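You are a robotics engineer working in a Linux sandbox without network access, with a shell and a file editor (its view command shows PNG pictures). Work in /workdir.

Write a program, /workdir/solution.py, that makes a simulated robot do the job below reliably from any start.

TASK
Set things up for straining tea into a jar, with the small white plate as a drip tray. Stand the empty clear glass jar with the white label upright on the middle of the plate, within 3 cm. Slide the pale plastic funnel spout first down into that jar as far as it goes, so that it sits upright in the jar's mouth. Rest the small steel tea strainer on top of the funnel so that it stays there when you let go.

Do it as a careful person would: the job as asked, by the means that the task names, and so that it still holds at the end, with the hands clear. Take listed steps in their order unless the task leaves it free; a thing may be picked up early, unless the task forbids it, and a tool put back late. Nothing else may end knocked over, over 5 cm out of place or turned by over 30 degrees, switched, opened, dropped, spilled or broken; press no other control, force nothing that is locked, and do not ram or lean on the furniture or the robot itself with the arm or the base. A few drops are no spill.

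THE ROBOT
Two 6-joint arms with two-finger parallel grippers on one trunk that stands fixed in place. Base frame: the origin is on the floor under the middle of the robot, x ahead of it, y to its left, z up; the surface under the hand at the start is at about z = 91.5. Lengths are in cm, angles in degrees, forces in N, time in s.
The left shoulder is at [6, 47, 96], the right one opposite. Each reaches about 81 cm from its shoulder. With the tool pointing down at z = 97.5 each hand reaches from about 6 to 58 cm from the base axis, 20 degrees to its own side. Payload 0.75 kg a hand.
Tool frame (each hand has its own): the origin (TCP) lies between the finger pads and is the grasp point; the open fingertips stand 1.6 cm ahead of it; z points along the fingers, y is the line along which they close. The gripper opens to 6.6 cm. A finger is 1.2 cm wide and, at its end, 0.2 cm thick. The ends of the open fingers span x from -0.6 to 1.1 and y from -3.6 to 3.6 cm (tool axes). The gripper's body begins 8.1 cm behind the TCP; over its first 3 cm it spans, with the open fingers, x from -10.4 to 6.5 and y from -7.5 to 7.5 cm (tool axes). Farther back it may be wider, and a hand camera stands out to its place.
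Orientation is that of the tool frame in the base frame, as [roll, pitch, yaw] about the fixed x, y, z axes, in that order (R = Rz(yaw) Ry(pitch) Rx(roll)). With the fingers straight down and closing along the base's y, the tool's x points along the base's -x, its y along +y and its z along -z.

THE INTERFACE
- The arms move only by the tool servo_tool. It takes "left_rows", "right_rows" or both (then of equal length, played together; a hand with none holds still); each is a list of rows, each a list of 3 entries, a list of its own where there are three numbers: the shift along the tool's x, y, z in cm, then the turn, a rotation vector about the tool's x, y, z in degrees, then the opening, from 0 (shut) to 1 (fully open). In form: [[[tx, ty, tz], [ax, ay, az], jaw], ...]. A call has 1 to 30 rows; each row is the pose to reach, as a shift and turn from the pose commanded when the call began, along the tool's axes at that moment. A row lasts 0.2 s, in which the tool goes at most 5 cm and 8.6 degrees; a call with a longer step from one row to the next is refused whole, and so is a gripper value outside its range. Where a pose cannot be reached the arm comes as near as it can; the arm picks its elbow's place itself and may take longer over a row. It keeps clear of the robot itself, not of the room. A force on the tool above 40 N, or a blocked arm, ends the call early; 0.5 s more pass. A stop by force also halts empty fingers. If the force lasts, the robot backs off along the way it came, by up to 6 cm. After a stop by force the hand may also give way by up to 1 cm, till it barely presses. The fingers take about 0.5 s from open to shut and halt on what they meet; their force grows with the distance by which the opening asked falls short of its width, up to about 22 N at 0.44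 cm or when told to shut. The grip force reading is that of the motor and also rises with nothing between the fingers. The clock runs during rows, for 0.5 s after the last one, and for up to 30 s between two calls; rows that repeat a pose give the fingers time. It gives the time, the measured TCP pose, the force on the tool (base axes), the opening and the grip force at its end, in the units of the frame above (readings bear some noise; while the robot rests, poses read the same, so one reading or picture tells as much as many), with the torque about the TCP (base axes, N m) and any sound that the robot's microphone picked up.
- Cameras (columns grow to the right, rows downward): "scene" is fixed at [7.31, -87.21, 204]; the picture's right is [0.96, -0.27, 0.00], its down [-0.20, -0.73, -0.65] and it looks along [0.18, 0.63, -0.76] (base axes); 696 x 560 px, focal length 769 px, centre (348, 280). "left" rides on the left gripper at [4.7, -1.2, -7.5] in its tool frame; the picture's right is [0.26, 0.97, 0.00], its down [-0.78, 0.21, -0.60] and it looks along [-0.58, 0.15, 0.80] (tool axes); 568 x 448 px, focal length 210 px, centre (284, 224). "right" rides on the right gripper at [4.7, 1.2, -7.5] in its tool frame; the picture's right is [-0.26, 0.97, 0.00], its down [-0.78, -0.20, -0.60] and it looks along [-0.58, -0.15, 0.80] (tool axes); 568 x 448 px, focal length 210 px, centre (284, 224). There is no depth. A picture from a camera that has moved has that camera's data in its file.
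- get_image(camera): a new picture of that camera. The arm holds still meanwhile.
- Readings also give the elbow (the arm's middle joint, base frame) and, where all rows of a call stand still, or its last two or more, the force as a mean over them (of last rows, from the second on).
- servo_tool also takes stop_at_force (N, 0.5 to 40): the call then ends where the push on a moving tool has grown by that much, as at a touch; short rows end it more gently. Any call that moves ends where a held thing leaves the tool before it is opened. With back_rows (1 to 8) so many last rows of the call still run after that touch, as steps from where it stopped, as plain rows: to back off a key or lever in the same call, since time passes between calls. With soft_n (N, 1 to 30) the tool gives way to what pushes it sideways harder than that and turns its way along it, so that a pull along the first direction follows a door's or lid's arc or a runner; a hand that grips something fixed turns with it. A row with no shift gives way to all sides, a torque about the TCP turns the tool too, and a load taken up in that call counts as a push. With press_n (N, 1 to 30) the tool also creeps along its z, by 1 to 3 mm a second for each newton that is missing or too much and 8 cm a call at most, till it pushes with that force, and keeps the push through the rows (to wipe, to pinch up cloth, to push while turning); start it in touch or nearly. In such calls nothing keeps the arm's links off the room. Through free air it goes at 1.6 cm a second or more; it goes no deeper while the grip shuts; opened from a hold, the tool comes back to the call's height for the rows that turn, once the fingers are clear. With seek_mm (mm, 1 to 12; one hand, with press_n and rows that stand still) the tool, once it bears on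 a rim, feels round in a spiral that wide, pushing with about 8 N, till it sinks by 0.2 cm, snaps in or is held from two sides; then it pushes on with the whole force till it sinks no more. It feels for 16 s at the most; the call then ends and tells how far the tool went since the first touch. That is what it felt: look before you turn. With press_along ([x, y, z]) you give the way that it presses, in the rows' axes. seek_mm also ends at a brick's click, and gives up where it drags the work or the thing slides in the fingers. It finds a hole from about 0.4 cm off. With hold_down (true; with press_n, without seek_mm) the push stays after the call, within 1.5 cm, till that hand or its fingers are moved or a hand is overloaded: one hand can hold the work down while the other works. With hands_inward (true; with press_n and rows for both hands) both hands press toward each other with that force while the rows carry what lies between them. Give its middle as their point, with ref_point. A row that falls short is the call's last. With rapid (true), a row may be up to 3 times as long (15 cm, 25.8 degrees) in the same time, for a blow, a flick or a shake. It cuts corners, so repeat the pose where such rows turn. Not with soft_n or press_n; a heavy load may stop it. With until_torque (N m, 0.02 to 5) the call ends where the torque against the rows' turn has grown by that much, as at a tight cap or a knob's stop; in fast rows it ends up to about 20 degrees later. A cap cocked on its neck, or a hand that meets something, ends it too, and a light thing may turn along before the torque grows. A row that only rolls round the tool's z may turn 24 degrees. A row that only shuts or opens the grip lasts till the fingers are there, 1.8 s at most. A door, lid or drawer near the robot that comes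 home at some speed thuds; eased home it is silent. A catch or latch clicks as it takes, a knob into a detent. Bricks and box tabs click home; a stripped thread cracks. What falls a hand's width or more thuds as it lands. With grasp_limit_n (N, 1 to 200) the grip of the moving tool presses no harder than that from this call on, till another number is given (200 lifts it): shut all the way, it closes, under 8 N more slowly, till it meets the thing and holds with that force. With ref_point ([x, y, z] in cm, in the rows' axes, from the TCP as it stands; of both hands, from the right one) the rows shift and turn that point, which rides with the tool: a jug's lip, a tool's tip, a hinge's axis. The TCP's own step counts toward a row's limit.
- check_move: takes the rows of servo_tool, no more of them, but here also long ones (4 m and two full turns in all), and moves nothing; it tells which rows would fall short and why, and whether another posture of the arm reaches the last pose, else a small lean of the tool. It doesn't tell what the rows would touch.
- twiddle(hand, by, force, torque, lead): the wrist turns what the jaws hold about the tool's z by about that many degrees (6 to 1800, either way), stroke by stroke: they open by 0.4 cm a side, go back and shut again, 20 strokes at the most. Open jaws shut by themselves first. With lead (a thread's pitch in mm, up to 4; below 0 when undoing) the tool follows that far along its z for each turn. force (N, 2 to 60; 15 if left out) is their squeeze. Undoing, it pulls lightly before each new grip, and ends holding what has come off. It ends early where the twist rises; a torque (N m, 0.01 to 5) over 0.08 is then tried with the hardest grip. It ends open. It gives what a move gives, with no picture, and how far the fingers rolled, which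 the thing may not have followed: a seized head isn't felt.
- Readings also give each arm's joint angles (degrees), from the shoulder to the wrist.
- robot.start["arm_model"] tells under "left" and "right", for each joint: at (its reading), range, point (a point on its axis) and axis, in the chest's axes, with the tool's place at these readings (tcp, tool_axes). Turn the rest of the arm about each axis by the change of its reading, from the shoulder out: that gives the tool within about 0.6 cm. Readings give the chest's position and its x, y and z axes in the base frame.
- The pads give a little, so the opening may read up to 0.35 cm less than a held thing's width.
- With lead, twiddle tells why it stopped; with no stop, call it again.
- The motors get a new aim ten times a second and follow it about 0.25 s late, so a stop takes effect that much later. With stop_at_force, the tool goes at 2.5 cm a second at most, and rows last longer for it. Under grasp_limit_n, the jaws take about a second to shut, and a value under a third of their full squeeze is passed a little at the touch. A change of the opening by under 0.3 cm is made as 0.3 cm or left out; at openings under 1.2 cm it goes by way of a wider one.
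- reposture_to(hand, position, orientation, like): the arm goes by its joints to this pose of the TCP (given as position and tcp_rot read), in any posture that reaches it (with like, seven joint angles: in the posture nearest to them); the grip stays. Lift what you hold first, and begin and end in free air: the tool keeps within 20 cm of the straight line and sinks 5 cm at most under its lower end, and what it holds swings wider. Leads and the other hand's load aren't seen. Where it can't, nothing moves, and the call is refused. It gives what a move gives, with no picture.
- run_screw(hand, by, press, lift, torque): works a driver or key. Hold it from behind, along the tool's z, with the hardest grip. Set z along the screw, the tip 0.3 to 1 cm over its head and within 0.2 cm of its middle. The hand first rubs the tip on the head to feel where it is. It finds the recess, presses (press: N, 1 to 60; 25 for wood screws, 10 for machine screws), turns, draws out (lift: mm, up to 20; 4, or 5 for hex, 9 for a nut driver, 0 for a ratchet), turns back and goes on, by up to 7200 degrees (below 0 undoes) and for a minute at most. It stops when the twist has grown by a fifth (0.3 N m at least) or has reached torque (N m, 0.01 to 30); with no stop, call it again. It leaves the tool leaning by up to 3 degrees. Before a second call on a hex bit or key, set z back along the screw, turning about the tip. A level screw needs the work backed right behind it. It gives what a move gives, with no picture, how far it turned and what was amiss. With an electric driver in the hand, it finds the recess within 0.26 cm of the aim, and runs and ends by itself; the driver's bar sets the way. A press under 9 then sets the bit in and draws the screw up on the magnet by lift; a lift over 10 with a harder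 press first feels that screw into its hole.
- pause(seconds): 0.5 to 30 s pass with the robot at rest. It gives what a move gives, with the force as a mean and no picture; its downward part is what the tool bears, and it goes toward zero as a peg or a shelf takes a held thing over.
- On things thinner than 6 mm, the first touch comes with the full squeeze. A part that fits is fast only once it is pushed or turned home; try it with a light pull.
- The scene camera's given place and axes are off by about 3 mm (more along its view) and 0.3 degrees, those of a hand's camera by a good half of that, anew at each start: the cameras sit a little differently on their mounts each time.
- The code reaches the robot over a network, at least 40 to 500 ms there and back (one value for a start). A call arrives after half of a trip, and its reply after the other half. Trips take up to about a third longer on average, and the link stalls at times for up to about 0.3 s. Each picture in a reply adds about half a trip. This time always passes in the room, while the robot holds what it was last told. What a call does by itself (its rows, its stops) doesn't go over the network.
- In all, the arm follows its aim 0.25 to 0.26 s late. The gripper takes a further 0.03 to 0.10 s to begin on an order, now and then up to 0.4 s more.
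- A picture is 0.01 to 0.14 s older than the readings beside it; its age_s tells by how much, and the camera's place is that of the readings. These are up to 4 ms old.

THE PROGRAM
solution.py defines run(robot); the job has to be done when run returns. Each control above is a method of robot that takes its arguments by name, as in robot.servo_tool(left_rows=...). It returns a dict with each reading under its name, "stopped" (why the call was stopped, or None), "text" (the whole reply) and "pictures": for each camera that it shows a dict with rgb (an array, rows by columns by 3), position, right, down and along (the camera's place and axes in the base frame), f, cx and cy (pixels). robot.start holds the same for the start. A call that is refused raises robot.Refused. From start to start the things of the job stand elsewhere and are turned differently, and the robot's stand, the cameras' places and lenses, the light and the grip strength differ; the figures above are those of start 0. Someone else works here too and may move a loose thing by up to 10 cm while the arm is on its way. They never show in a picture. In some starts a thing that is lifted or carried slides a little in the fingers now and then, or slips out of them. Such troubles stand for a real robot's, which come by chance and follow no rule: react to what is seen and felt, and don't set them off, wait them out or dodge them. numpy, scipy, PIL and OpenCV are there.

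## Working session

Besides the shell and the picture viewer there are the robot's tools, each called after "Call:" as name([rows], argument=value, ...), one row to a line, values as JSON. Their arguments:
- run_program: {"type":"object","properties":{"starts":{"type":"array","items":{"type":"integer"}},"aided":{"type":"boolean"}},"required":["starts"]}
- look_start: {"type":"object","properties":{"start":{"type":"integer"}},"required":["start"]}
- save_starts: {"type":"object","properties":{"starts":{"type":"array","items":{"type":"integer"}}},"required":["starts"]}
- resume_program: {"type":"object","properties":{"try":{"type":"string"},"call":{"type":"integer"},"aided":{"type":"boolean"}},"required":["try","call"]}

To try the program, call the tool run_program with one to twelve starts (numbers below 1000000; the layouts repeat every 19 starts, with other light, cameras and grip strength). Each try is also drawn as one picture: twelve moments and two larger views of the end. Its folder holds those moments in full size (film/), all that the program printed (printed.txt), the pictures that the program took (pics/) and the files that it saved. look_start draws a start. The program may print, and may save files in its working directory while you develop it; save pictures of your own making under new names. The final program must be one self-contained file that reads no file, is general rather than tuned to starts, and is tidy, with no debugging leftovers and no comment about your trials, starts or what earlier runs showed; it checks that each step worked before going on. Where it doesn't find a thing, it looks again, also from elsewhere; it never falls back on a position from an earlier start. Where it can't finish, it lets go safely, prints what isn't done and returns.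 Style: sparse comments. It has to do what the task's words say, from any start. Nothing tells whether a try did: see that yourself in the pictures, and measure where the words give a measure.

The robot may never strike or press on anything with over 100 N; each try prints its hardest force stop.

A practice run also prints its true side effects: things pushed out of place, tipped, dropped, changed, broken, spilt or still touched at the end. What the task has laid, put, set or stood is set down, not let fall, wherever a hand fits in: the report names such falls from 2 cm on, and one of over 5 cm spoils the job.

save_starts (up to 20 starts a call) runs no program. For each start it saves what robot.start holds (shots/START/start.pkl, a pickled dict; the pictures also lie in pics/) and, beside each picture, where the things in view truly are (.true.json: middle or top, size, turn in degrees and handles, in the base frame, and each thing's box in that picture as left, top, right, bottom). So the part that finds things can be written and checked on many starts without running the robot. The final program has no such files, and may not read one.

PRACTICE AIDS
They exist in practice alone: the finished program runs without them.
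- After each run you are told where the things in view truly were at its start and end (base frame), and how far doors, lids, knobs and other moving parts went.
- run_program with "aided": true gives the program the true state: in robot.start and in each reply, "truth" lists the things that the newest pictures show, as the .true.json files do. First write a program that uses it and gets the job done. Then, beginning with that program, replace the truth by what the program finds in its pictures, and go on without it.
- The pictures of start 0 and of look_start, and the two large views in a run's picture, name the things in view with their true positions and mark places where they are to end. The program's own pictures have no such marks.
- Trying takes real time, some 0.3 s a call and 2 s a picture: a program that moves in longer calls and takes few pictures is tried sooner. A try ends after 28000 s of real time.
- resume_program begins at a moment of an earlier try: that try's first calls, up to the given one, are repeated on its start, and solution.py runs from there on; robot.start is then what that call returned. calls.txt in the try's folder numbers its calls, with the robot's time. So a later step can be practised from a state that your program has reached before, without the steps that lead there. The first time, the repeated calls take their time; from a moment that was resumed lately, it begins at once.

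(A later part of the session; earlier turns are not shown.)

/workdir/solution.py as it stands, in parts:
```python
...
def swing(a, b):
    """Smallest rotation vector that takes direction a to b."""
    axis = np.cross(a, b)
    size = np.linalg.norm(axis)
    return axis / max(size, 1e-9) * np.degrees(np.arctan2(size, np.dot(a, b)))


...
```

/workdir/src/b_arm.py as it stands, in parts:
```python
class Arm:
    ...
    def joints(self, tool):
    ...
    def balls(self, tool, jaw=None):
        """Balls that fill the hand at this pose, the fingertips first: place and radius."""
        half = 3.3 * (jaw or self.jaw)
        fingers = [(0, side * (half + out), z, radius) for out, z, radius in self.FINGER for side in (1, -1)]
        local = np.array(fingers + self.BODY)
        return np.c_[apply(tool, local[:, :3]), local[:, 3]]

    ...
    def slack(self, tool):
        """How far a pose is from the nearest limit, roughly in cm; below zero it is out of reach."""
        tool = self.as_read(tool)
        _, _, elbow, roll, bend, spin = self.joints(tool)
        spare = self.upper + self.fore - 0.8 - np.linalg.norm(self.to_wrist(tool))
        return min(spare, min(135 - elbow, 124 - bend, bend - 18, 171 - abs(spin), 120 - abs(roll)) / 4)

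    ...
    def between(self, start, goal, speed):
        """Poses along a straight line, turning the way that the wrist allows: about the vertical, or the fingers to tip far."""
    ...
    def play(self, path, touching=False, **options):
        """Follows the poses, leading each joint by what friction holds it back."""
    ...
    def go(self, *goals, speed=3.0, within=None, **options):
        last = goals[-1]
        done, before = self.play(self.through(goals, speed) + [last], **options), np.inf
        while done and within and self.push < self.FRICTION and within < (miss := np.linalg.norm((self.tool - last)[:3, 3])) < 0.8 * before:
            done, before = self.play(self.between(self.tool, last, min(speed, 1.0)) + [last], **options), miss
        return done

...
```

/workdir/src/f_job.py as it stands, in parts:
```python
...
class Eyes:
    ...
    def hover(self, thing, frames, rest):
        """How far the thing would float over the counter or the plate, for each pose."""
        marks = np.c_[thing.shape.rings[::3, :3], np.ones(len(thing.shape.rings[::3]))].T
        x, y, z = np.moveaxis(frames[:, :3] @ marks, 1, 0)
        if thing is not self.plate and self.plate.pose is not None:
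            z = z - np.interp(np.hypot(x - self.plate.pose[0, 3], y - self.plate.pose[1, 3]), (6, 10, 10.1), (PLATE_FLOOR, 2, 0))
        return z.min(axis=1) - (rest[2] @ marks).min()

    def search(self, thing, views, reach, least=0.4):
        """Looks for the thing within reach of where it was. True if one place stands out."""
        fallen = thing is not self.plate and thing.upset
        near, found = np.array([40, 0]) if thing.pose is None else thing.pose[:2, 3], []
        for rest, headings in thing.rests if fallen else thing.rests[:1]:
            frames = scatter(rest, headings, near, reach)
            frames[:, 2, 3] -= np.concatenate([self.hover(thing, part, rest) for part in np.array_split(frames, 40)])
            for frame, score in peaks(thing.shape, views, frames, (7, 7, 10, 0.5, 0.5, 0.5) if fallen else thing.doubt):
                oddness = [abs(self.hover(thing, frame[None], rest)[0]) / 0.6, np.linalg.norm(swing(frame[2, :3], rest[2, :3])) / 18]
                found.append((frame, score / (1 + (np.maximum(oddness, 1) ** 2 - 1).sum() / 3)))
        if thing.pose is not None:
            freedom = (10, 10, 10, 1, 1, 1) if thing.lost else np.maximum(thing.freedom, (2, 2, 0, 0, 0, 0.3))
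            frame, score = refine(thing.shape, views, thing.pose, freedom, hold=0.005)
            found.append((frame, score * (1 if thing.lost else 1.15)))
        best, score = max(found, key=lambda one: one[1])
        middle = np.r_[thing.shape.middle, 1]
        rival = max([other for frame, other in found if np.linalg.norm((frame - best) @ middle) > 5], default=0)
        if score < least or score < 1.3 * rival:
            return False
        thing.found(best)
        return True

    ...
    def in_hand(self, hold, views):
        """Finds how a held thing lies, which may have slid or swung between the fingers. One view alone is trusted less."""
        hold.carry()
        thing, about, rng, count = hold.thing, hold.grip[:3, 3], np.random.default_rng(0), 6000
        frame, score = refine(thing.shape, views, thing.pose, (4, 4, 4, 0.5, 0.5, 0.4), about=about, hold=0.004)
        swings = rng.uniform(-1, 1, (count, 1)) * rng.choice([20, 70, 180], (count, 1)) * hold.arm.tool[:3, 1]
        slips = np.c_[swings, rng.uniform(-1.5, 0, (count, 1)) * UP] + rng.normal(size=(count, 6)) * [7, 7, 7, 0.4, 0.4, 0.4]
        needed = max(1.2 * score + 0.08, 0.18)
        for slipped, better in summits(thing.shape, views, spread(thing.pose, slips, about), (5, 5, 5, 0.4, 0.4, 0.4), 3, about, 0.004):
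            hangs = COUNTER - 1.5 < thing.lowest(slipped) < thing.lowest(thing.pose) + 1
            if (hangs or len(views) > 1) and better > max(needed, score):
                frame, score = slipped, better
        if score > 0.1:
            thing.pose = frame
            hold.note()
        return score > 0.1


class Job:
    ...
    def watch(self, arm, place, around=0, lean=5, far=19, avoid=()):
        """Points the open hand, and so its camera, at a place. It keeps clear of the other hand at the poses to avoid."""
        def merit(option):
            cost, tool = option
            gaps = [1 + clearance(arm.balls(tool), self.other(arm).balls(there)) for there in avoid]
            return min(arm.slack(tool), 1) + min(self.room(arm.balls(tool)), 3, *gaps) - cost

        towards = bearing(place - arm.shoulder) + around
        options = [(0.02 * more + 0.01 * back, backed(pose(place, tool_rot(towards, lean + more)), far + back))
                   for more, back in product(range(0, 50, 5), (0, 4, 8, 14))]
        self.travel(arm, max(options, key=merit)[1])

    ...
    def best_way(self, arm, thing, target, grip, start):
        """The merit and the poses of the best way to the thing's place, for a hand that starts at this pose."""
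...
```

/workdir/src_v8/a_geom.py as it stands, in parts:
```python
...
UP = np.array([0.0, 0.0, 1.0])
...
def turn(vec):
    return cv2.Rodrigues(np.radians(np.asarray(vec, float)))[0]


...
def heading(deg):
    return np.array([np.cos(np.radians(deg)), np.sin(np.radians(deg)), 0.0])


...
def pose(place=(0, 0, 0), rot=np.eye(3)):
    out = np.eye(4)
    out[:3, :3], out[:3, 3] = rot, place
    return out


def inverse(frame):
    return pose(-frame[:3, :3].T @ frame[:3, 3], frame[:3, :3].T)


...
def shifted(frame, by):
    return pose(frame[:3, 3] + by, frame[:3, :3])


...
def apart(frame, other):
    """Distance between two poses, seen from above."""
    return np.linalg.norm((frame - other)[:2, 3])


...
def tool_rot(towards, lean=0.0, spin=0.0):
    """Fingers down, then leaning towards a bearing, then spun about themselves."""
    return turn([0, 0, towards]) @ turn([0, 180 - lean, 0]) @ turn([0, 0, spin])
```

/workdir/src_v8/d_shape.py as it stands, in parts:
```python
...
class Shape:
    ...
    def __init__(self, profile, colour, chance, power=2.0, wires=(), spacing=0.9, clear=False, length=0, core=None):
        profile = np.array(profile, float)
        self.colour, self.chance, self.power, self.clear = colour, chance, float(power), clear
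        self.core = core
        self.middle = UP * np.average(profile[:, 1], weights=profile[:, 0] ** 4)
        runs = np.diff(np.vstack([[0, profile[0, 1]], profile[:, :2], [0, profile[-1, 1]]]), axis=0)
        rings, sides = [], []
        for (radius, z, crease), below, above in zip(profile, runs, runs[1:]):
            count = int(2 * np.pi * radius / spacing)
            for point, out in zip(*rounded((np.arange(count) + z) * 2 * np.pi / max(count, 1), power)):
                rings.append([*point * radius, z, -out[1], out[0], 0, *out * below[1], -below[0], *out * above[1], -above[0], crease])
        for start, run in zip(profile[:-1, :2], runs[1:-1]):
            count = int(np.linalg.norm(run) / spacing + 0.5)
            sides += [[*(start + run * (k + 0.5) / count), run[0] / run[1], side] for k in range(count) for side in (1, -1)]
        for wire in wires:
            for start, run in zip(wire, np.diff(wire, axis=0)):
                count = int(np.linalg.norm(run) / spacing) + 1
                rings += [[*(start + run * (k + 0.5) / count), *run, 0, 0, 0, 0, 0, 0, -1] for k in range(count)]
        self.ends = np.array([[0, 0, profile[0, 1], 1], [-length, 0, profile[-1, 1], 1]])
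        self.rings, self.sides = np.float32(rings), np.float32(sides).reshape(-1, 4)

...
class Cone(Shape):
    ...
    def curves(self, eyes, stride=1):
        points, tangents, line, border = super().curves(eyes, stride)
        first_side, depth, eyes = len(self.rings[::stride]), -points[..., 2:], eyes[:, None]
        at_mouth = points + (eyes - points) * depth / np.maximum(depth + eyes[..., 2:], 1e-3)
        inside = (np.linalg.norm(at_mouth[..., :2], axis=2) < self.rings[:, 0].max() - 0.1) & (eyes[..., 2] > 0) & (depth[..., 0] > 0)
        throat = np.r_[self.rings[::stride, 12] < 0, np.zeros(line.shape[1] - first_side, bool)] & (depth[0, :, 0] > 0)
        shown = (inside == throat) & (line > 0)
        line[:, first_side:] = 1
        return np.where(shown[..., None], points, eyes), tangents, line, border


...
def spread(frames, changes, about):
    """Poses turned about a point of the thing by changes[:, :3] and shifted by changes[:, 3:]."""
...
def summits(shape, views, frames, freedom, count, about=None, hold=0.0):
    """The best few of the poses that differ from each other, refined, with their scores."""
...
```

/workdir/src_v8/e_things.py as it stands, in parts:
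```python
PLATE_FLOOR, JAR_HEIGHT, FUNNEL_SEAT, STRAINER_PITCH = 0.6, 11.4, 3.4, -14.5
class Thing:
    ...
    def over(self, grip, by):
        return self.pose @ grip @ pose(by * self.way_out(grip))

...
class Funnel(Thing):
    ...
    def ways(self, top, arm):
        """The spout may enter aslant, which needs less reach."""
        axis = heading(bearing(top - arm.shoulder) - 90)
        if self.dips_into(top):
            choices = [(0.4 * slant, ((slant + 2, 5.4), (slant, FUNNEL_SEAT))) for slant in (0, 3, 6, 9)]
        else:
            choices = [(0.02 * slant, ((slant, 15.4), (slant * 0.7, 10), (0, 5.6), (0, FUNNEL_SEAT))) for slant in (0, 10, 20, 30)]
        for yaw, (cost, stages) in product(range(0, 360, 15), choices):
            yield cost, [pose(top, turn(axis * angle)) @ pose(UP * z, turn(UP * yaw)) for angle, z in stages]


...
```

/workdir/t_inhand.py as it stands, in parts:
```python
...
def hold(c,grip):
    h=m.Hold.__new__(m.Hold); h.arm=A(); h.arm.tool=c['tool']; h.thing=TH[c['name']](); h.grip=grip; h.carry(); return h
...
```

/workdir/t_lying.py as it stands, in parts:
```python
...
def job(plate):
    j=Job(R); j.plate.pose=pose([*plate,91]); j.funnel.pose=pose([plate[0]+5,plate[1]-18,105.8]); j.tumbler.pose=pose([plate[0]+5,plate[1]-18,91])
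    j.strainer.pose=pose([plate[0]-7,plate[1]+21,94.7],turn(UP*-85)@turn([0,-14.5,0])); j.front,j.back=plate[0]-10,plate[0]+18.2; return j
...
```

```bash
cd /workdir && cat > t_lying2.py <<'E'
exec(open('t_lying.py').read().split('for plate in')[0])
plate=(41,-10); mid=np.add(plate,(5,19))
for mouth in (0,30,45,60,75):
    j=job(plate); th=j.jar; th.pose=th.home=pose(np.r_[mid,95.15]-5.7*heading(mouth),turn(UP*mouth)@turn([0,90,0]))
    lift=th.lift(None); print('mouth',mouth)
    for arm in j.arms:
      for spin in (0,180):
        for wall, side, lean in product(range(0, 360, 90), (90, -90), (40,48,56,62)):
            height = np.interp(lean, (20, 48), (10.65, 11.05))
            place = 3.4 * heading(wall) + height * UP - 0.3 * np.sin(np.radians(lean)) * heading(wall + side)
            grip=pose(place, turn(15 * heading(wall - 90)) @ tool_rot(wall + side, lean,spin))
            tool,near=th.pose@grip, th.over(grip,4)
            if tool[2,2]>-0.6: continue
            sl=[arm.slack(t) for t in (tool,near,shifted(tool,UP*lift))]
            room = min(j.room(arm.balls(each, th.jaw)[2:], th) for each in (tool, near))
            onward=j.best_way(arm,th,j.plate,grip,tool)[0]
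            if min(sl)>-2.5: print('  ',arm.side,spin,wall,side,lean,np.round(sl,1),round(room,1),round(onward,1),np.round(arm.joints(tool)),np.round(arm.joints(near)))
E
python3 t_lying2.py
```

```text
mouth 0
mouth 30
mouth 45
mouth 60
   left 0 90 -90 40 [3.8 2.2 0.3] -3.5 -0.3 [-23.  55.  45. -46. 100. -68.] [-19.  60.  36. -46. 106. -68.]
   left 0 90 -90 48 [4.  2.5 0.1] -3.5 1.3 [-24.  53.  46. -39.  97. -69.] [-20.  57.  38. -39. 102. -68.]
   left 0 90 -90 56 [ 4.2  2.9 -0. ] -3.2 1.4 [-27.  50.  47. -32.  94. -71.] [-23.  54.  40. -32.  99. -69.]
   left 0 90 -90 62 [ 4.4  3.2 -0. ] -2.8 1.4 [-28.  48.  48. -27.  92. -72.] [-24.  52.  42. -26.  96. -70.]
   left 0 270 90 40 [4.8 5.2 1.3] -3.1 -0.2 [-22.  53.  50. -51.  76. -85.] [-18.  52.  51. -51.  79. -82.]
   left 0 270 90 48 [4.1 4.6 0.2] -2.9 1.3 [-24.  52.  46. -43.  77. -91.] [-20.  51.  49. -43.  79. -87.]
   left 0 270 90 56 [ 3.2  3.9 -0.9] -2.6 1.4 [-27.  53.  42. -34.  80. -97.] [-22.  51.  45. -34.  81. -93.]
   left 0 270 90 62 [ 2.5  3.3 -1.8] -2.4 1.4 [ -28.   54.   38.  -27.   82. -101.] [-24.  51.  42. -28.  82. -96.]
   left 180 90 -90 40 [3.8 2.2 0.3] -2.5 -0.3 [-23.  55.  45. -46. 100. 112.] [-19.  60.  36. -46. 106. 112.]
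   left 180 90 -90 48 [4.  2.5 0.1] -1.4 1.3 [-24.  53.  46. -39.  97. 111.] [-20.  57.  38. -39. 102. 112.]
   left 180 90 -90 56 [ 4.2  2.9 -0. ] -0.1 1.4 [-27.  50.  47. -32.  94. 109.] [-23.  54.  40. -32.  99. 111.]
   left 180 90 -90 62 [ 4.4  3.2 -0. ] 0.8 1.4 [-28.  48.  48. -27.  92. 108.] [-24.  52.  42. -26.  96. 110.]
   left 180 270 90 40 [4.8 5.2 1.3] -3.1 -0.2 [-22.  53.  50. -51.  76.  95.] [-18.  52.  51. -51.  79.  98.]
   left 180 270 90 48 [4.1 4.6 0.2] -2.9 1.3 [-24.  52.  46. -43.  77.  89.] [-20.  51.  49. -43.  79.  93.]
   left 180 270 90 56 [ 3.2  3.9 -0.9] -2.6 1.4 [-27.  53.  42. -34.  80.  83.] [-22.  51.  45. -34.  81.  87.]
   left 180 270 90 62 [ 2.5  3.3 -1.8] -2.4 1.4 [-28.  54.  38. -27.  82.  79.] [-24.  51.  42. -28.  82.  84.]
mouth 75
   left 0 90 -90 40 [8.8 8.2 5.1] 1.2 -0.3 [-22.  44.  66. -50.  83. -70.] [-18.  45.  63. -49.  87. -68.]
   left 0 90 -90 48 [8.6 8.  4.4] 2.2 1.3 [-24.  42.  65. -42.  81. -75.] [-20.  43.  63. -41.  85. -72.]
   left 0 90 -90 56 [8.2 7.8 3.7] 2.4 1.4 [-27.  41.  63. -35.  80. -80.] [-22.  41.  62. -34.  83. -76.]
   left 0 90 -90 62 [7.9 7.7 3.2] 2.7 1.4 [-29.  40.  62. -29.  80. -83.] [-24.  41.  61. -28.  82. -80.]
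   left 0 270 90 40 [ 9.9 11.   6.1] 0.8 -0.3 [-23.  42.  69. -55.  60. -87.] [-18.  39.  74. -55.  62. -83.]
   left 0 270 90 48 [ 8.7 10.1  4.5] 0.7 1.3 [-24.  42.  65. -44.  61. -97.] [-20.  39.  70. -45.  63. -92.]
   left 0 270 90 56 [7.2 8.8 2.8] 0.7 1.4 [ -27.   43.   60.  -33.   65. -106.] [ -23.   39.   66.  -35.   65. -100.]
   left 0 270 90 62 [6.1 7.8 1.6] 0.7 1.4 [ -29.   44.   55.  -26.   69. -111.] [ -24.   40.   62.  -27.   68. -106.]
   left 180 90 -90 40 [8.8 8.2 5.1] 2.0 -0.4 [-22.  44.  66. -50.  83. 110.] [-18.  45.  63. -49.  87. 112.]
   left 180 90 -90 48 [8.6 8.  4.4] 2.5 1.2 [-24.  42.  65. -42.  81. 105.] [-20.  43.  63. -41.  85. 108.]
   left 180 90 -90 56 [8.2 7.8 3.7] 3.0 1.4 [-27.  41.  63. -35.  80. 100.] [-22.  41.  62. -34.  83. 104.]
   left 180 90 -90 62 [7.9 7.7 3.2] 3.5 1.4 [-29.  40.  62. -29.  80.  97.] [-24.  41.  61. -28.  82. 100.]
   left 180 270 90 40 [ 9.9 11.   6.1] 0.8 -0.3 [-23.  42.  69. -55.  60.  93.] [-18.  39.  74. -55.  62.  97.]
   left 180 270 90 48 [ 8.7 10.1  4.5] 0.7 1.3 [-24.  42.  65. -44.  61.  83.] [-20.  39.  70. -45.  63.  88.]
   left 180 270 90 56 [7.2 8.8 2.8] 0.7 1.4 [-27.  43.  60. -33.  65.  74.] [-23.  39.  66. -35.  65.  80.]
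   left 180 270 90 62 [6.1 7.8 1.6] 0.7 1.4 [-29.  44.  55. -26.  69.  69.] [-24.  40.  62. -27.  68.  74.]
```

```bash
cd /workdir && python3 - <<'E'
def sub(p,a,b):
    s=open(p).read(); assert s.count(a)==1,(p,a,s.count(a)); open(p,'w').write(s.replace(a,b))
sub('src/b_arm.py',"""        while done and within and self.push < self.FRICTION and within < (miss := np.linalg.norm((self.tool - last)[:3, 3])) < 0.8 * before:
            done, before = self.play(self.between(self.tool, last, min(speed, 1.0)) + [last], **options), miss
""","""        while done and within and self.push < self.FRICTION:
            miss = np.linalg.norm((self.tool - last)[:3, 3])
            if not within < miss < 0.8 * before:
                break
            done, before = self.play(self.between(self.tool, last, min(speed, 1.0)) + [last], **options), miss
""")
sub('src/d_shape.py',"""                rings.append([*point * radius, z, -out[1], out[0], 0, *out * below[1], -below[0], *out * above[1], -above[0], crease])
""","""                normals = [*out * below[1], -below[0], *out * above[1], -above[0]]
                rings.append([*point * radius, z, -out[1], out[0], 0, *normals, crease])
""")
sub('src/d_shape.py',"""        inside = (np.linalg.norm(at_mouth[..., :2], axis=2) < self.rings[:, 0].max() - 0.1) & (eyes[..., 2] > 0) & (depth[..., 0] > 0)
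""","""        inside = np.linalg.norm(at_mouth[..., :2], axis=2) < self.rings[:, 0].max() - 0.1
        inside &= (eyes[..., 2] > 0) & (depth[..., 0] > 0)
""")
sub('src/e_things.py',"""            choices = [(0.02 * slant, ((slant, 15.4), (slant * 0.7, 10), (0, 5.6), (0, FUNNEL_SEAT))) for slant in (0, 10, 20, 30)]
""","""            choices = [(0.02 * slant, ((slant, 15.4), (slant * 0.7, 10), (0, 5.6), (0, FUNNEL_SEAT)))
                       for slant in (0, 10, 20, 30)]
""")
sub('src/f_job.py',"""                oddness = [abs(self.hover(thing, frame[None], rest)[0]) / 0.6, np.linalg.norm(swing(frame[2, :3], rest[2, :3])) / 18]
""","""                askew = np.linalg.norm(swing(frame[2, :3], rest[2, :3]))
                oddness = [abs(self.hover(thing, frame[None], rest)[0]) / 0.6, askew / 18]
""")
sub('src/f_job.py',"""        needed = max(1.2 * score + 0.08, 0.18)
        for slipped, better in summits(thing.shape, views, spread(thing.pose, slips, about), (5, 5, 5, 0.4, 0.4, 0.4), 3, about, 0.004):
""","""        frames, needed = spread(thing.pose, slips, about), max(1.2 * score + 0.08, 0.18)
        for slipped, better in summits(thing.shape, views, frames, (5, 5, 5, 0.4, 0.4, 0.4), 3, about, 0.004):
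""")
sub('src/f_job.py',"""            options = [(0.02""","""            options = [(0.02""") if 0 else None
E
./mk.sh final; awk 'length>130{print FILENAME": "FNR": "length": "$0}' solution.py
```

```text
1248 solution.py
solution.py: 889: 134:                 return self.room(np.vstack([arm.balls(tool), self.hold.thing.balls(tool @ inverse(self.hold.grip))]), self.hold.thing)
solution.py: 1128: 131:             return 3 * min(0.5, *map(hold.arm.slack, tools)) + min(room, 1) + 0.2 * prospect - 0.02 * apart(thing.pose, thing.home)
```

```bash
cd /workdir && python3 - <<'E'
def sub(p,a,b):
    s=open(p).read(); assert s.count(a)==1,(p,a,s.count(a)); open(p,'w').write(s.replace(a,b))
sub('src/f_job.py',"""                return self.room(np.vstack([arm.balls(tool), self.hold.thing.balls(tool @ inverse(self.hold.grip))]), self.hold.thing)
""","""                load = self.hold.thing.balls(tool @ inverse(self.hold.grip))
                return self.room(np.vstack([arm.balls(tool), load]), self.hold.thing)
""")
sub('src/f_job.py',"""            return 3 * min(0.5, *map(hold.arm.slack, tools)) + min(room, 1) + 0.2 * prospect - 0.02 * apart(thing.pose, thing.home)
""","""            slack = min(0.5, *map(hold.arm.slack, tools))
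            return 3 * slack + min(room, 1) + 0.2 * prospect - 0.02 * apart(thing.pose, thing.home)
""")
E
./mk.sh drop; python3 -c "
print([s for s in range(2300,2700) if s%19==10])"; cat t_sum.py
```

```text
1375 solution.py
[2309, 2328, 2347, 2366, 2385, 2404, 2423, 2442, 2461, 2480, 2499, 2518, 2537, 2556, 2575, 2594, 2613, 2632, 2651, 2670, 2689]
import sys,glob,re
for run in sorted(glob.glob('runs/'+sys.argv[1]+'_*')):
    try: T=open(run+'/log.txt').read().split('\n')
    except: print(run,'no log'); continue
    jt=[int(m.group(1)) for l in T if (m:=re.search(r'jar \[.*tilt (\d+)',l)) and ('follow' in l or 'search' in l)]
    print(run, 'maxjar',max(jt,default=0), [l[13:60] for l in T if 'MISHAP' in l], 'F',sum('search False' in l or 'follow False' in l or 'in_hand False' in l for l in T), 'grips',[l.split()[4] for l in T if l.startswith('GRIP') and l.split()[3]=='0'])
```

Call:
run_program(starts=[2404,2518,2613,2501,2609], aided=true)

```text
start 2404: the program ran to its end; ended at 387 s after 174 calls; force stops 0; side effects: none; picture: runs/051_start2404/film.png
truly, at the start (base frame, cm): glass jar middle [48.2, 8.0, 96.7], turned -99.0 degrees; side plate middle [41.0, -10.0, 92.0], turned -90.0 degrees; funnel middle [46.0, -28.0, 99.0], turned -90.0 degrees; glass jar top [48.2, 8.0, 91.4], turned -99.0 degrees; tea strainer middle [33.3, 15.5, 93.4], turned -83.0 degrees; tumbler middle [46.0, -28.0, 95.6], turned -90.0 degrees; salt lid middle [62.8, -21.2, 104.8], turned -142.0 degrees; teapot lid middle [57.8, 61.6, 92.5], turned -80.0 degrees; blender plug middle [56.2, -4.3, 92.7], turned -58.0 degrees; scouring sponge middle [53.0, 21.0, 92.4]; salt canister middle [62.8, -21.2, 98.1], turned -142.0 degrees; tomato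 middle [62.0, 25.7, 95.5], turned 160.0 degrees
truly, at the end (base frame, cm): glass jar middle [40.8, -10.0, 97.3], turned -80.0 degrees; side plate middle [41.0, -10.0, 92.0], turned -90.0 degrees; funnel middle [40.7, -9.7, 99.6], turned -86.0 degrees; glass jar top [40.8, -10.0, 92.0], turned -80.0 degrees; tea strainer middle [39.4, -6.3, 106.7], turned -70.0 degrees; front right ring knob middle [31.4, -62.4, 81.2], turned to 0.0 degrees (shut 0.0, open 180.0); front left ring knob middle [31.4, -55.2, 81.2], turned to 0.0 degrees (shut 0.0, open 180.0); rear left ring knob middle [31.4, -69.6, 81.2], turned to 0.0 degrees (shut 0.0, open 180.0); rear right ring knob middle [31.4, -76.8, 81.2], turned to 0.0 degrees (shut 0.0, open 180.0); oven heat knob middle [31.4, -84.0, 81.2], turned to 0.0 degrees (shut 0.0, open 220.0); teapot lid middle [57.8, 61.6, 92.5], turned -80.0 degrees
truly, parts that move: front right ring knob turns from 0 (shut) to 180 (open) degrees: 0 at the start, 0 to 0 on the way, 0 at the end; front left ring knob turns from 0 (shut) to 180 (open) degrees: 0 at the start, 0 to 0 on the way, 0 at the end; rear left ring knob turns from 0 (shut) to 180 (open) degrees: 0 at the start, 0 to 0 on the way, 0 at the end; rear right ring knob turns from 0 (shut) to 180 (open) degrees: 0 at the start, 0 to 0 on the way, 0 at the end; oven heat knob turns from 0 (shut) to 220 (open) degrees: 0 at the start, 0 to 0 on the way, 0 at the end; oven lamp knob turns from 0 (shut) to 60 (open) degrees: 0 at the start, 0 to 0 on the way, 0 at the end; utensil drawer slides from 0 (shut) to 370 (open) mm: 0 at the start, 0 to 0 on the way, 0 at the end; blender button slides from 0 (shut) to 2 (open) mm: -0 at the start, -0 to -0 on the way, -0 at the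 end
Trying again: the jar is not where it was.
Trying again: the jar slipped.
tilts [0, 0, 3, 17]

start 2518: the program ran to its end; ended at 576 s after 237 calls; force stops 0; side effects: none; picture: runs/051_start2518/film.png
truly, at the start (base frame, cm): glass jar middle [48.2, 8.0, 96.7], turned -99.0 degrees; side plate middle [41.0, -10.0, 92.0], turned -90.0 degrees; funnel middle [46.0, -28.0, 99.0], turned -90.0 degrees; glass jar top [48.2, 8.0, 91.4], turned -99.0 degrees; tea strainer middle [33.3, 15.5, 93.4], turned -83.0 degrees; tumbler middle [46.0, -28.0, 95.6], turned -90.0 degrees; salt lid middle [62.8, -21.2, 104.8], turned -142.0 degrees; blender plug middle [56.2, -4.3, 92.7], turned -58.0 degrees; teapot lid middle [57.8, 61.6, 92.5], turned -80.0 degrees; salt canister middle [62.8, -21.2, 98.1], turned -142.0 degrees; scouring sponge middle [53.0, 21.0, 92.4]; tomato middle [62.0, 25.7, 95.5], turned 160.0 degrees
truly, at the end (base frame, cm): glass jar middle [39.6, -9.5, 97.3], turned -165.0 degrees; side plate middle [40.8, -10.0, 92.0], turned -92.0 degrees; funnel middle [39.5, -9.6, 99.6], turned -82.0 degrees; glass jar top [39.6, -9.5, 92.0], turned -165.0 degrees; tea strainer middle [37.5, -6.1, 106.5], turned -60.0 degrees; front right ring knob middle [31.4, -62.4, 81.2], turned to 0.0 degrees (shut 0.0, open 180.0); front left ring knob middle [31.4, -55.2, 81.2], turned to 0.0 degrees (shut 0.0, open 180.0); rear left ring knob middle [31.4, -69.6, 81.2], turned to 0.0 degrees (shut 0.0, open 180.0); rear right ring knob middle [31.4, -76.8, 81.2], turned to 0.0 degrees (shut 0.0, open 180.0); oven heat knob middle [31.4, -84.0, 81.2], turned to 0.0 degrees (shut 0.0, open 220.0); oven lamp knob middle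 [31.4, -91.2, 81.2], turned to 0.0 degrees (shut 0.0, open 60.0)
truly, parts that move: front right ring knob turns from 0 (shut) to 180 (open) degrees: 0 at the start, 0 to 0 on the way, 0 at the end; front left ring knob turns from 0 (shut) to 180 (open) degrees: 0 at the start, 0 to 0 on the way, 0 at the end; rear left ring knob turns from 0 (shut) to 180 (open) degrees: 0 at the start, 0 to 0 on the way, 0 at the end; rear right ring knob turns from 0 (shut) to 180 (open) degrees: 0 at the start, 0 to 0 on the way, 0 at the end; oven heat knob turns from 0 (shut) to 220 (open) degrees: 0 at the start, 0 to 0 on the way, 0 at the end; oven lamp knob turns from 0 (shut) to 60 (open) degrees: 0 at the start, 0 to 0 on the way, 0 at the end; utensil drawer slides from 0 (shut) to 370 (open) mm: 0 at the start, 0 to 0 on the way, 0 at the end; blender button slides from 0 (shut) to 2 (open) mm: -0 at the start, -0 to -0 on the way, -0 at the end
Trying again: the jar slipped.
Trying again: the jar is not where it was.
Trying again: the strainer is not where it was.
Trying again: the strainer needs a new grip.
tilts [0, 0, 2, 14]

start 2613: the program ran to its end; ended at 497 s after 232 calls; force stops 0; side effects: none; picture: runs/051_start2613/film.png
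truly, at the start (base frame, cm): glass jar middle [48.2, 8.0, 96.7], turned -99.0 degrees; side plate middle [41.0, -10.0, 92.0], turned -90.0 degrees; funnel middle [46.0, -28.0, 99.0], turned -90.0 degrees; glass jar top [48.2, 8.0, 91.4], turned -99.0 degrees; tea strainer middle [33.3, 15.5, 93.4], turned -83.0 degrees; tumbler middle [46.0, -28.0, 95.6], turned -90.0 degrees; salt lid middle [62.8, -21.2, 104.8], turned -142.0 degrees; salt canister middle [62.8, -21.2, 98.1], turned -142.0 degrees; blender plug middle [56.2, -4.3, 92.7], turned -58.0 degrees; teapot lid middle [57.8, 61.6, 92.5], turned -80.0 degrees; scouring sponge middle [53.0, 21.0, 92.4]; tomato middle [62.0, 25.8, 95.5], turned 160.0 degrees
truly, at the end (base frame, cm): glass jar middle [40.9, -10.3, 97.3], turned -88.0 degrees; side plate middle [41.0, -10.0, 92.0], turned -90.0 degrees; funnel middle [40.8, -10.4, 99.6], turned -87.0 degrees; glass jar top [40.9, -10.3, 92.0], turned -88.0 degrees; tea strainer middle [39.3, -6.6, 106.5], turned -68.0 degrees; front right ring knob middle [31.4, -62.4, 81.2], turned to 0.0 degrees (shut 0.0, open 180.0); front left ring knob middle [31.4, -55.2, 81.2], turned to 0.0 degrees (shut 0.0, open 180.0); rear left ring knob middle [31.4, -69.6, 81.2], turned to 0.0 degrees (shut 0.0, open 180.0); rear right ring knob middle [31.4, -76.8, 81.2], turned to 0.0 degrees (shut 0.0, open 180.0); oven heat knob middle [31.4, -84.0, 81.2], turned to 0.0 degrees (shut 0.0, open 220.0); tumbler middle [46.0, -28.0, 95.6], turned -90.0 degrees; oven lamp knob middle [31.4, -91.2, 81.2], turned to 0.0 degrees (shut 0.0, open 60.0)
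truly, parts that move: front right ring knob turns from 0 (shut) to 180 (open) degrees: 0 at the start, 0 to 0 on the way, 0 at the end; front left ring knob turns from 0 (shut) to 180 (open) degrees: 0 at the start, 0 to 0 on the way, 0 at the end; rear left ring knob turns from 0 (shut) to 180 (open) degrees: 0 at the start, 0 to 0 on the way, 0 at the end; rear right ring knob turns from 0 (shut) to 180 (open) degrees: 0 at the start, 0 to 0 on the way, 0 at the end; oven heat knob turns from 0 (shut) to 220 (open) degrees: 0 at the start, 0 to 0 on the way, 0 at the end; oven lamp knob turns from 0 (shut) to 60 (open) degrees: 0 at the start, 0 to 0 on the way, 0 at the end; utensil drawer slides from 0 (shut) to 370 (open) mm: 0 at the start, 0 to 0 on the way, 0 at the end; blender button slides from 0 (shut) to 2 (open) mm: -0 at the start, -0 to -0 on the way, -0 at the end
Trying again: the jar slipped.
Trying again: the jar is not where it was.
Trying again: the jar needs a new grip.
Trying again: the jar is not where it was.
Trying again: the jar is not where it was.
tilts [0, 0, 1, 14]

start 2501: the program ran to its end; ended at 1094 s after 457 calls; force stops 0; side effects: tea strainer tipped; tea strainer on the floor; tea strainer was dropped, not set down; picture: runs/051_start2501/film.png
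truly, at the start (base frame, cm): glass jar middle [40.4, 19.7, 96.7], turned 175.0 degrees; side plate middle [36.0, 0.0, 92.0], turned -90.0 degrees; funnel middle [41.0, -18.0, 99.0], turned -90.0 degrees; glass jar top [40.4, 19.7, 91.4], turned 175.0 degrees; tea strainer middle [31.0, 22.0, 93.4], turned -90.0 degrees; blender plug middle [51.2, 5.7, 92.7], turned -58.0 degrees; tumbler middle [41.0, -18.0, 95.6], turned -90.0 degrees; scouring sponge middle [48.0, 31.0, 92.4]; tomato middle [55.4, 27.4, 95.4], turned 110.0 degrees; tomato middle [65.7, 14.0, 112.0], turned 61.0 degrees; cooling rack middle [62.8, -64.7, 95.7], turned -90.0 degrees; tomato middle [66.0, 20.2, 112.2], turned 9.0 degrees; apricot middle [54.3, 31.6, 94.9], turned -90.0 degrees; lime middle [59.6, 21.2, 96.0], turned -89.0 degrees; rye loaf middle [65.0, -64.6, 103.0]; enamel pan middle [63.1, -56.7, 94.9], turned 88.0 degrees
truly, at the end (base frame, cm): glass jar middle [35.8, 0.4, 97.3], turned -52.0 degrees; side plate middle [36.0, 0.0, 92.0], turned -90.0 degrees; funnel middle [35.8, 0.4, 99.6], turned -91.0 degrees; glass jar top [35.8, 0.4, 92.0], turned -52.0 degrees; rear left ring knob middle [26.4, -59.6, 81.2], turned to 0.0 degrees (shut 0.0, open 180.0); rear right ring knob middle [26.4, -66.8, 81.2], turned to 0.0 degrees (shut 0.0, open 180.0); front right ring knob middle [26.4, -52.4, 81.2], turned to 0.0 degrees (shut 0.0, open 180.0); oven heat knob middle [26.4, -74.0, 81.2], turned to 0.0 degrees (shut 0.0, open 220.0); front left ring knob middle [26.4, -45.2, 81.2], turned to 0.0 degrees (shut 0.0, open 180.0); oven lamp knob middle [26.4, -81.2, 81.2], turned to 0.0 degrees (shut 0.0, open 60.0)
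truly, parts that move: cutlery drawer slides from 0 (shut) to 370 (open) mm: 0 at the start, 0 to 0 on the way, 0 at the end; front left ring knob turns from 0 (shut) to 180 (open) degrees: 0 at the start, 0 to 0 on the way, 0 at the end; front right ring knob turns from 0 (shut) to 180 (open) degrees: 0 at the start, 0 to 0 on the way, 0 at the end; utensil drawer slides from 0 (shut) to 370 (open) mm: 0 at the start, 0 to 0 on the way, 0 at the end; blender button slides from 0 (shut) to 2 (open) mm: -0 at the start, -0 to -0 on the way, -0 at the end; rear left ring knob turns from 0 (shut) to 180 (open) degrees: 0 at the start, 0 to 0 on the way, 0 at the end; rear right ring knob turns from 0 (shut) to 180 (open) degrees: 0 at the start, 0 to 0 on the way, 0 at the end; oven heat knob turns from 0 (shut) to 220 (open) degrees: 0 at the start, 0 to 0 on the way, 0 at the end
Trying again: the jar slipped.
Trying again: the jar is not where it was.
Trying again: the jar is not where it was.
Trying again: the strainer slipped.
Trying again: the strainer is out of reach.
Trying again: the strainer is out of reach.
Trying again: the strainer is out of reach.
Trying again: the strainer is out of reach.
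Trying again: the strainer is out of reach.
Trying again: the strainer is out of reach.
Trying again: the strainer is out of reach.
Trying again: the strainer is out of reach.
Stopping: the strainer is out of reach.
Not done: the strainer does not rest on the upright funnel.
tilts [0, 0, 0, 166]

start 2609: the program ran to its end; ended at 540 s after 208 calls; force stops 0; side effects: none; picture: runs/051_start2609/film.png
truly, at the start (base frame, cm): glass jar middle [45.3, 7.4, 96.7], turned 174.0 degrees; side plate middle [41.0, -10.0, 92.0], turned -90.0 degrees; funnel middle [46.0, -28.0, 99.0], turned -90.0 degrees; glass jar top [45.3, 7.4, 91.4], turned 174.0 degrees; tea strainer middle [33.5, 17.6, 93.4], turned -93.0 degrees; tumbler middle [46.0, -28.0, 95.6], turned -90.0 degrees; salt lid middle [62.8, -21.2, 104.8], turned -142.0 degrees; salt canister middle [62.8, -21.2, 98.1], turned -142.0 degrees; blender plug middle [56.2, -4.3, 92.7], turned -58.0 degrees; teapot lid middle [57.8, 61.6, 92.5], turned -80.0 degrees; scouring sponge middle [53.0, 21.0, 92.4]
truly, at the end (base frame, cm): glass jar middle [41.2, -9.8, 97.3], turned 17.0 degrees; side plate middle [41.1, -10.0, 92.0], turned -89.0 degrees; funnel middle [40.9, -9.6, 99.6], turned -81.0 degrees; glass jar top [41.2, -9.8, 92.0], turned 17.0 degrees; tea strainer middle [38.9, -6.2, 106.8], turned -60.0 degrees; front right ring knob middle [31.4, -62.4, 81.2], turned to 0.0 degrees (shut 0.0, open 180.0); front left ring knob middle [31.4, -55.2, 81.2], turned to 0.0 degrees (shut 0.0, open 180.0); rear left ring knob middle [31.4, -69.6, 81.2], turned to 0.0 degrees (shut 0.0, open 180.0); rear right ring knob middle [31.4, -76.8, 81.2], turned to 0.0 degrees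 (shut 0.0, open 180.0); oven heat knob middle [31.4, -84.0, 81.2], turned to 0.0 degrees (shut 0.0, open 220.0); teapot lid middle [57.8, 61.6, 92.5], turned -80.0 degrees; tumbler middle [46.0, -28.0, 95.6], turned -90.0 degrees; oven lamp knob middle [31.4, -91.2, 81.2], turned to 0.0 degrees (shut 0.0, open 60.0)
truly, parts that move: front right ring knob turns from 0 (shut) to 180 (open) degrees: 0 at the start, 0 to 0 on the way, 0 at the end; front left ring knob turns from 0 (shut) to 180 (open) degrees: 0 at the start, 0 to 0 on the way, 0 at the end; rear left ring knob turns from 0 (shut) to 180 (open) degrees: 0 at the start, 0 to 0 on the way, 0 at the end; rear right ring knob turns from 0 (shut) to 180 (open) degrees: 0 at the start, 0 to 0 on the way, 0 at the end; oven heat knob turns from 0 (shut) to 220 (open) degrees: 0 at the start, 0 to 0 on the way, 0 at the end; oven lamp knob turns from 0 (shut) to 60 (open) degrees: 0 at the start, 0 to 0 on the way, 0 at the end; utensil drawer slides from 0 (shut) to 370 (open) mm: 0 at the start, 0 to 0 on the way, 0 at the end; cutlery drawer slides from 0 (shut) to 370 (open) mm: 0 at the start, 0 to 0 on the way, 0 at the end
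Trying again: the jar slipped.
tilts [0, 0, 4, 17]
```

```bash
cd /workdir && grep -n "MISHAP\|GRIP\|DROP" runs/051_start2501/log.txt | head -40; n=$(grep -n "strainer slipped" runs/051_start2501/log.txt | head -1 | cut -d: -f1); sed -n "$((n-32)),$((n+14))p" runs/051_start2501/log.txt | cut -c1-220
```

```text
36:GRIP 31 left 0 0.38 30.4
40:DROP jar 5 [ 38.33  10.34 109.62]
42:!! MISHAP in move the jar slipped
43:GRIP 37 left 0.42 2.81 0.0
94:!! MISHAP in confirm the jar is not where it was
95:GRIP 85 left 0.5 3.31 0.1
116:!! MISHAP in confirm the jar is not where it was
117:GRIP 104 left 0.5 3.31 0.1
140:GRIP 126 left 0 0.46 29.9
158:GRIP 142 left 0.42 2.78 0.0
180:GRIP 162 right 0 0.34 30.0
200:GRIP 179 right 0.5 3.24 0.0
224:GRIP 198 left 0 1.51 30.1
229:!! MISHAP in move the strainer slipped
230:GRIP 202 left 0.7 4.66 0.1
281:!! MISHAP in take the strainer is out of reach
311:!! MISHAP in take the strainer is out of reach
341:!! MISHAP in take the strainer is out of reach
371:!! MISHAP in take the strainer is out of reach
401:!! MISHAP in take the strainer is out of reach
431:!! MISHAP in take the strainer is out of reach
461:!! MISHAP in take the strainer is out of reach
491:!! MISHAP in take the strainer is out of reach
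521:!! MISHAP in take the strainer is out of reach
  in_hand True 1.79 [0.55 0.68 0.56] [1.77, 1.79, 1.8] funnel [ 35.5    0.35 108.88] yaw 1 up [-0. -0.] ask 0 | d [-0.27 -0.24  0.08] yaw -90.0 tilt 0
  follow True 0.89 [0.23 0.3  0.36] jar [35.65  0.17 91.95] yaw -143 up [-0. -0.] ask 0 | d [-0.18 -0.25  0.35] yaw -52.0 tilt 0
go 178 right t427.1 n2 [ 31.03   0.35 106.37] err [-0.01  0.04 -0.18] slack 4.5 F [-2. -4.  2.] o 0.36  
GRIP 179 right 0.5 3.24 0.0
go 180 right t430.0 n1 [ 28.97   0.07 111.13] err [-0.1   0.03 -0.19] slack 2.6 F [ -7. -19. -13.] o 3.24  
go 181 left t431.5 n1 [ 28.17  11.79 114.83] err [ 0.01 -0.03 -0.02] slack 9.4 F [0. 0. 7.] o 6.58  
go 182 right t434.5 n1 [ 28.12 -12.37 114.5 ] err [-0.01 -0.28 -0.35] slack 9.8 F [ 8. 12.  8.] o 6.55  
  pic 183 left 102 [ 2.94 -0.7  -0.83  0.77  0.06 -0.8 ]
  pic 184 right 65 [ 0.2  -1.5   0.25 -0.4  -0.09  0.32]
  follow True 1.5 [0.62 0.46 0.42] plate [35.71 -0.09 90.95] yaw -0 up [-0.  0.] ask 0 | d [-0.3  -0.09 -0.05] yaw -90.0 tilt 0
  follow True 0.94 [0.35 0.25 0.35] jar [35.61  0.48 91.86] yaw -140 up [ 0. -2.] ask 2 | d [-0.18 -0.12  0.26] yaw -52.0 tilt 0
  follow True 2.0 [0.87 0.67 0.46] funnel [ 35.61   0.22 106.43] yaw -0 up [-0.  1.] ask 1 | d [-0.17 -0.26  0.03] yaw -91.0 tilt 0
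go 186 right t443.9 n1 [ 17.79 -60.07 109.53] err [-0.21 -0.07 -0.47] slack 5.7 F [ -5.   7. -10.] o 6.55  
go 187 left t446.8 n1 [ 30.5   18.73 112.78] err [ 0.07 -0.11 -0.02] slack 6.5 F [-10.   9. -11.] o 6.58  
  pic 188 left 114 [ 2.99 -0.01 -0.56  0.5   0.32 -0.48]
  search True [0.6, 0.6, 0.26, 0.23, 0.23, 0.08] [0.32 0.28] strainer [29.73 17.27 94.81] yaw -66 up [-6. 13.] ask 0 | d [-0.26  0.18  0.11] yaw -67.0 tilt 3 2s
PLAN strainer left [-8.   0.   0.6] z [ 0.14 -0.31 -0.94] 5.4 0s
go 190 left t451.3 n1 [ 25.26  27.39 101.83] err [-0.05  0.07 -0.01] slack 4.8 F [ 7. -8.  5.] o 6.58  
  pic 191 left 49 [ 3.03  0.32 -1.77  0.34  0.24 -0.71]
  search True [0.52, 0.51, 0.51, 0.51, 0.5, 0.15] [0.44 0.07] strainer [29.81 17.23 94.56] yaw -66 up [-4. 14.] ask 2 | d [-0.17  0.13 -0.16] yaw -67.0 tilt 3 2s
  follow True 0.45 [0.45] strainer [29.83 17.19 94.53] yaw -66 up [-4. 14.] ask 2 | d [-0.15  0.09 -0.2 ] yaw -67.0 tilt 3
go 193 left t455.2 n1 [26.17 25.88 96.9 ] err [-0.08  0.06 -0.1 ] slack 3.6 F [1. 0. 8.] o 4.58  
  pic 194 left 16 [ 2.82  0.41 -2.44  0.27  0.12 -0.73]
  search True [0.49, 0.48, 0.19, 0.17, 0.15, 0.13] [0.46 0.03] strainer [29.62 17.15 94.29] yaw -68 up [-5. 15.] ask 2 | d [-0.25  0.07 -0.53] yaw -67.0 tilt 3 3s
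  follow True 0.46 [0.46] strainer [29.63 17.13 94.23] yaw -68 up [-5. 15.] ask 2 | d [-0.25  0.04 -0.59] yaw -67.0 tilt 3
go 196 left t460.6 n2 [26.69 24.32 92.63] err [ 0.04 -0.08  0.03] slack 2.4 F [1. 0. 8.] o 4.58  
go 197 left t461.6 n1 [26.66 24.33 92.6 ] err [ 0.01 -0.07 -0.  ] slack 2.4 F [ 8. -5.  2.] o 4.56  
GRIP 198 left 0 1.51 30.1
go 199 left t464.6 n1 [26.52 24.35 96.68] err [-0.15 -0.01  0.12] slack 3.7 F [ 2. -1. -9.] o 1.51  
  pic 200 left 19 [ 2.78  0.34 -2.39  0.23  0.1  -0.74]
  in_hand True 0.31 [0.31] [0.29, 0.17, 0.22] strainer [29.56 17.04 98.56] yaw -67 up [-5. 16.] ask 2 | d [-0.03 -0.07 -0.41] yaw -67.0 tilt 1
go 201 left t470.0 n17 [ 27.83  20.69 110.98] err [-0.87  2.16 -0.26] slack 11.3 F [-2.  3. -6.] o 0.0 stopped in row 16 (left hand): the held thing left the tool; the commanded pose is now the measured one 
!! MISHAP in move the strainer slipped
GRIP 202 left 0.7 4.66 0.1
go 203 left t473.2 n1 [ 27.32  22.27 116.12] err [ 0.07 -0.12 -0.06] slack 9.0 F [-0. -2. -8.] o 4.66  
go 204 left t475.2 n1 [ 26.62  14.15 117.66] err [-0.18  0.1  -0.26] slack 10.8 F [ 6. -8.  9.] o 6.55  
go 205 right t481.2 n1 [ 28.28 -12.18 114.28] err [ 0.14 -0.14 -0.57] slack 9.9 F [ -7. -10.  -7.] o 6.55  
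  pic 206 left 102 [ 2.92 -0.8  -0.36  0.8   0.07 -0.78]
  pic 207 right 71 [ 0.22 -1.52  0.25 -0.37 -0.07  0.3 ]
  follow True 1.46 [0.62 0.49 0.35] plate [35.7  -0.11 90.96] yaw -0 up [-0.  0.] ask 0 | d [-0.31 -0.1  -0.04] yaw -90.0 tilt 0
  follow True 1.03 [0.37 0.24 0.43] jar [35.42  0.55 92.  ] yaw -138 up [ 2. -2.] ask 3 | d [-0.21 -0.08  0.39] yaw -52.0 tilt 0
  follow True 2.14 [0.83 0.69 0.63] funnel [ 35.61   0.18 106.43] yaw -0 up [ 0. -0.] ask 0 | d [-0.24 -0.19  0.03] yaw -91.0 tilt 0
go 209 right t491.1 n1 [ 17.83 -59.4  109.51] err [-0.17  0.6  -0.49] slack 5.7 F [ -5.   7. -10.] o 6.55  
go 210 left t494.1 n1 [ 30.78  15.03 119.02] err [ 0.09 -0.08  0.1 ] slack 2.2 F [-10.  15. -19.] o 6.55  
  pic 211 left 140 [ 2.91 -0.08  0.21  0.44  0.2  -0.48]
go 212 left t497.6 n1 [ 29.22  14.11 118.96] err [0.07 0.03 0.05] slack 2.4 F [-10.  16. -18.] o 6.55  
  pic 213 left 157 [ 2.87 -0.33  0.39  0.51  0.24 -0.34]
```

View /workdir/runs/051_start2501/film.png

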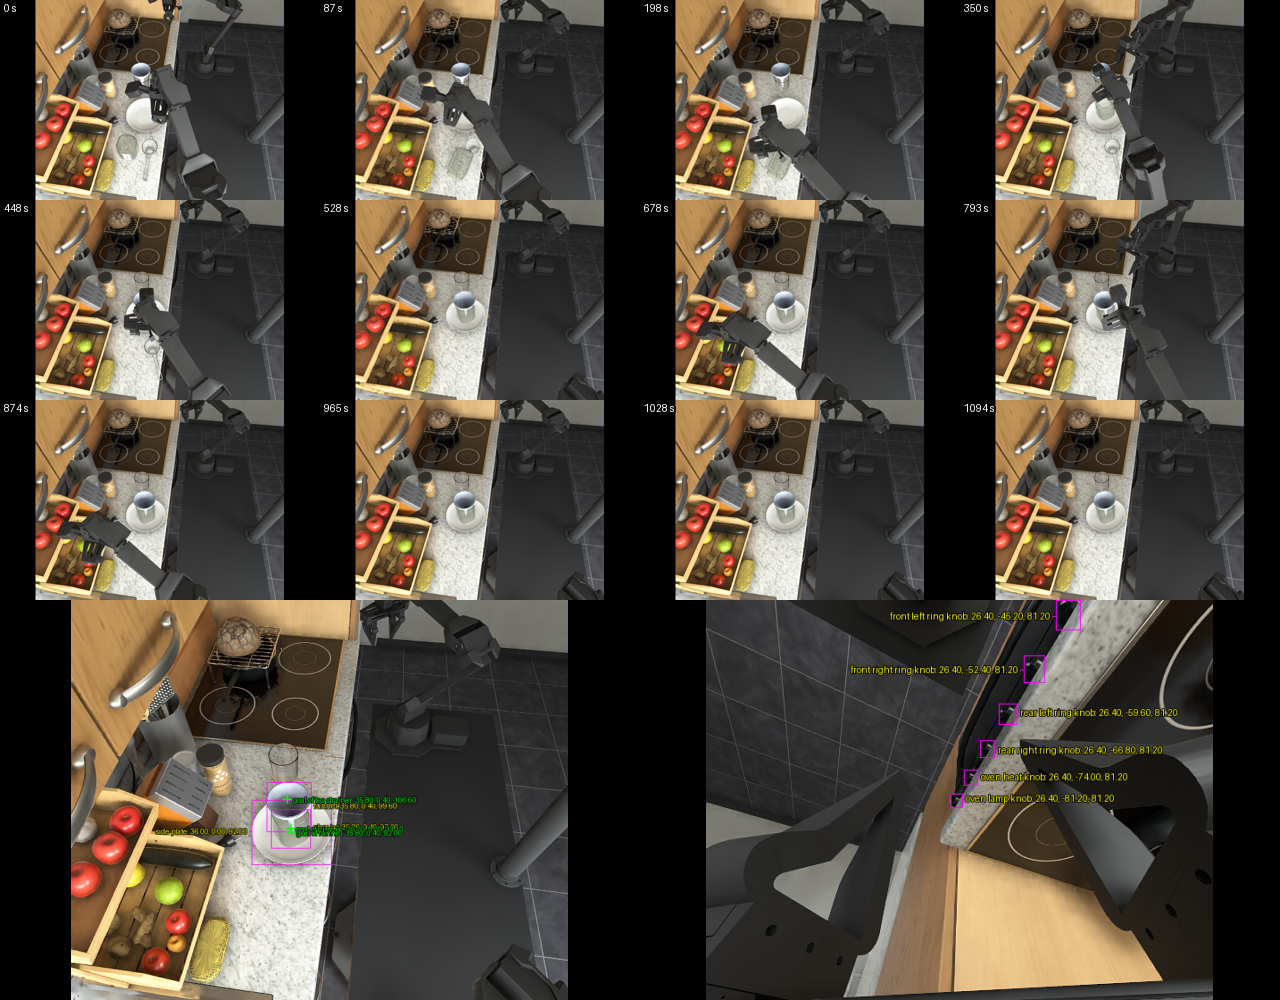

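```bash
cd /workdir && ls runs | wc -l; grep -l "strainer slipped" runs/*/printed.txt; echo; grep -l "funnel slipped" runs/*/printed.txt; echo; grep -l "jar slipped" runs/*/printed.txt | tr '\n' ' '; echo; for f in $(grep -l "strainer slipped" runs/*/log.txt); do echo $f; grep -B1 "MISHAP in move the strainer slipped" $f | grep "^go" | cut -c1-70; done
```

```text
179
runs/015_start17/printed.txt
runs/017_start4605/printed.txt
runs/018_start28/printed.txt
runs/018_start4605/printed.txt
runs/024_start115/printed.txt
runs/032_start4308/printed.txt
runs/032_start4709/printed.txt
runs/047_start5108/printed.txt
runs/051_start2501/printed.txt

runs/017_start3303/printed.txt
runs/017_start3604/printed.txt
runs/018_start3604/printed.txt
runs/032_start3206/printed.txt
runs/032_start3507/printed.txt

runs/015_start17/printed.txt runs/017_start2400/printed.txt runs/017_start2601/printed.txt runs/017_start4605/printed.txt runs/018_start30/printed.txt runs/023_start115/printed.txt runs/023_start119/printed.txt runs/026_start124/printed.txt runs/032_start2302/printed.txt runs/032_start2705/printed.txt runs/032_start4308/printed.txt runs/033_start42/printed.txt runs/041_start135/printed.txt runs/041_start138/printed.txt runs/046_start5402/printed.txt runs/047_start6415/printed.txt runs/049_start143/printed.txt runs/051_start2404/printed.txt runs/051_start2501/printed.txt runs/051_start2518/printed.txt runs/051_start2609/printed.txt runs/051_start2613/printed.txt 
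runs/015_start17/log.txt
go 122 left t287.9 n1 [41.16 30.81 96.88] err [ 0.01  0.03 -0.36] slac
runs/017_start4605/log.txt
go 125 left t276.0 n3 [ 39.81  16.81 110.96] err [-1.43  4.85 -0.  ] s
runs/018_start28/log.txt
go 141 left t322.6 n1 [ 40.34   7.04 110.19] err [0.01 0.1  0.51] slac
runs/018_start4605/log.txt
go 96 left t214.7 n3 [ 37.2   16.82 111.27] err [-0.67  5.96  0.11] sl
runs/024_start115/log.txt
go 94 left t215.2 n3 [ 33.61  34.81 109.03] err [-3.9  22.12 -2.33] sl
runs/032_start4308/log.txt
go 97 left t216.2 n3 [ 31.43  14.53 112.82] err [-2.06 10.74  0.32] sl
runs/032_start4709/log.txt
go 99 left t229.2 n3 [ 28.73   8.49 111.51] err [0.15 3.83 0.08] slack
runs/047_start5108/log.txt
go 242 left t529.8 n1 [29.75 24.79 99.63] err [-0.11 -0.03  0.24] slac
runs/051_start2501/log.txt
go 201 left t470.0 n17 [ 27.83  20.69 110.98] err [-0.87  2.16 -0.26] 
runs/051_start2518/log.txt
go 181 left t437.2 n8 [ 36.38   5.67 102.07] err [-1.25 -5.66  9.83] s
```

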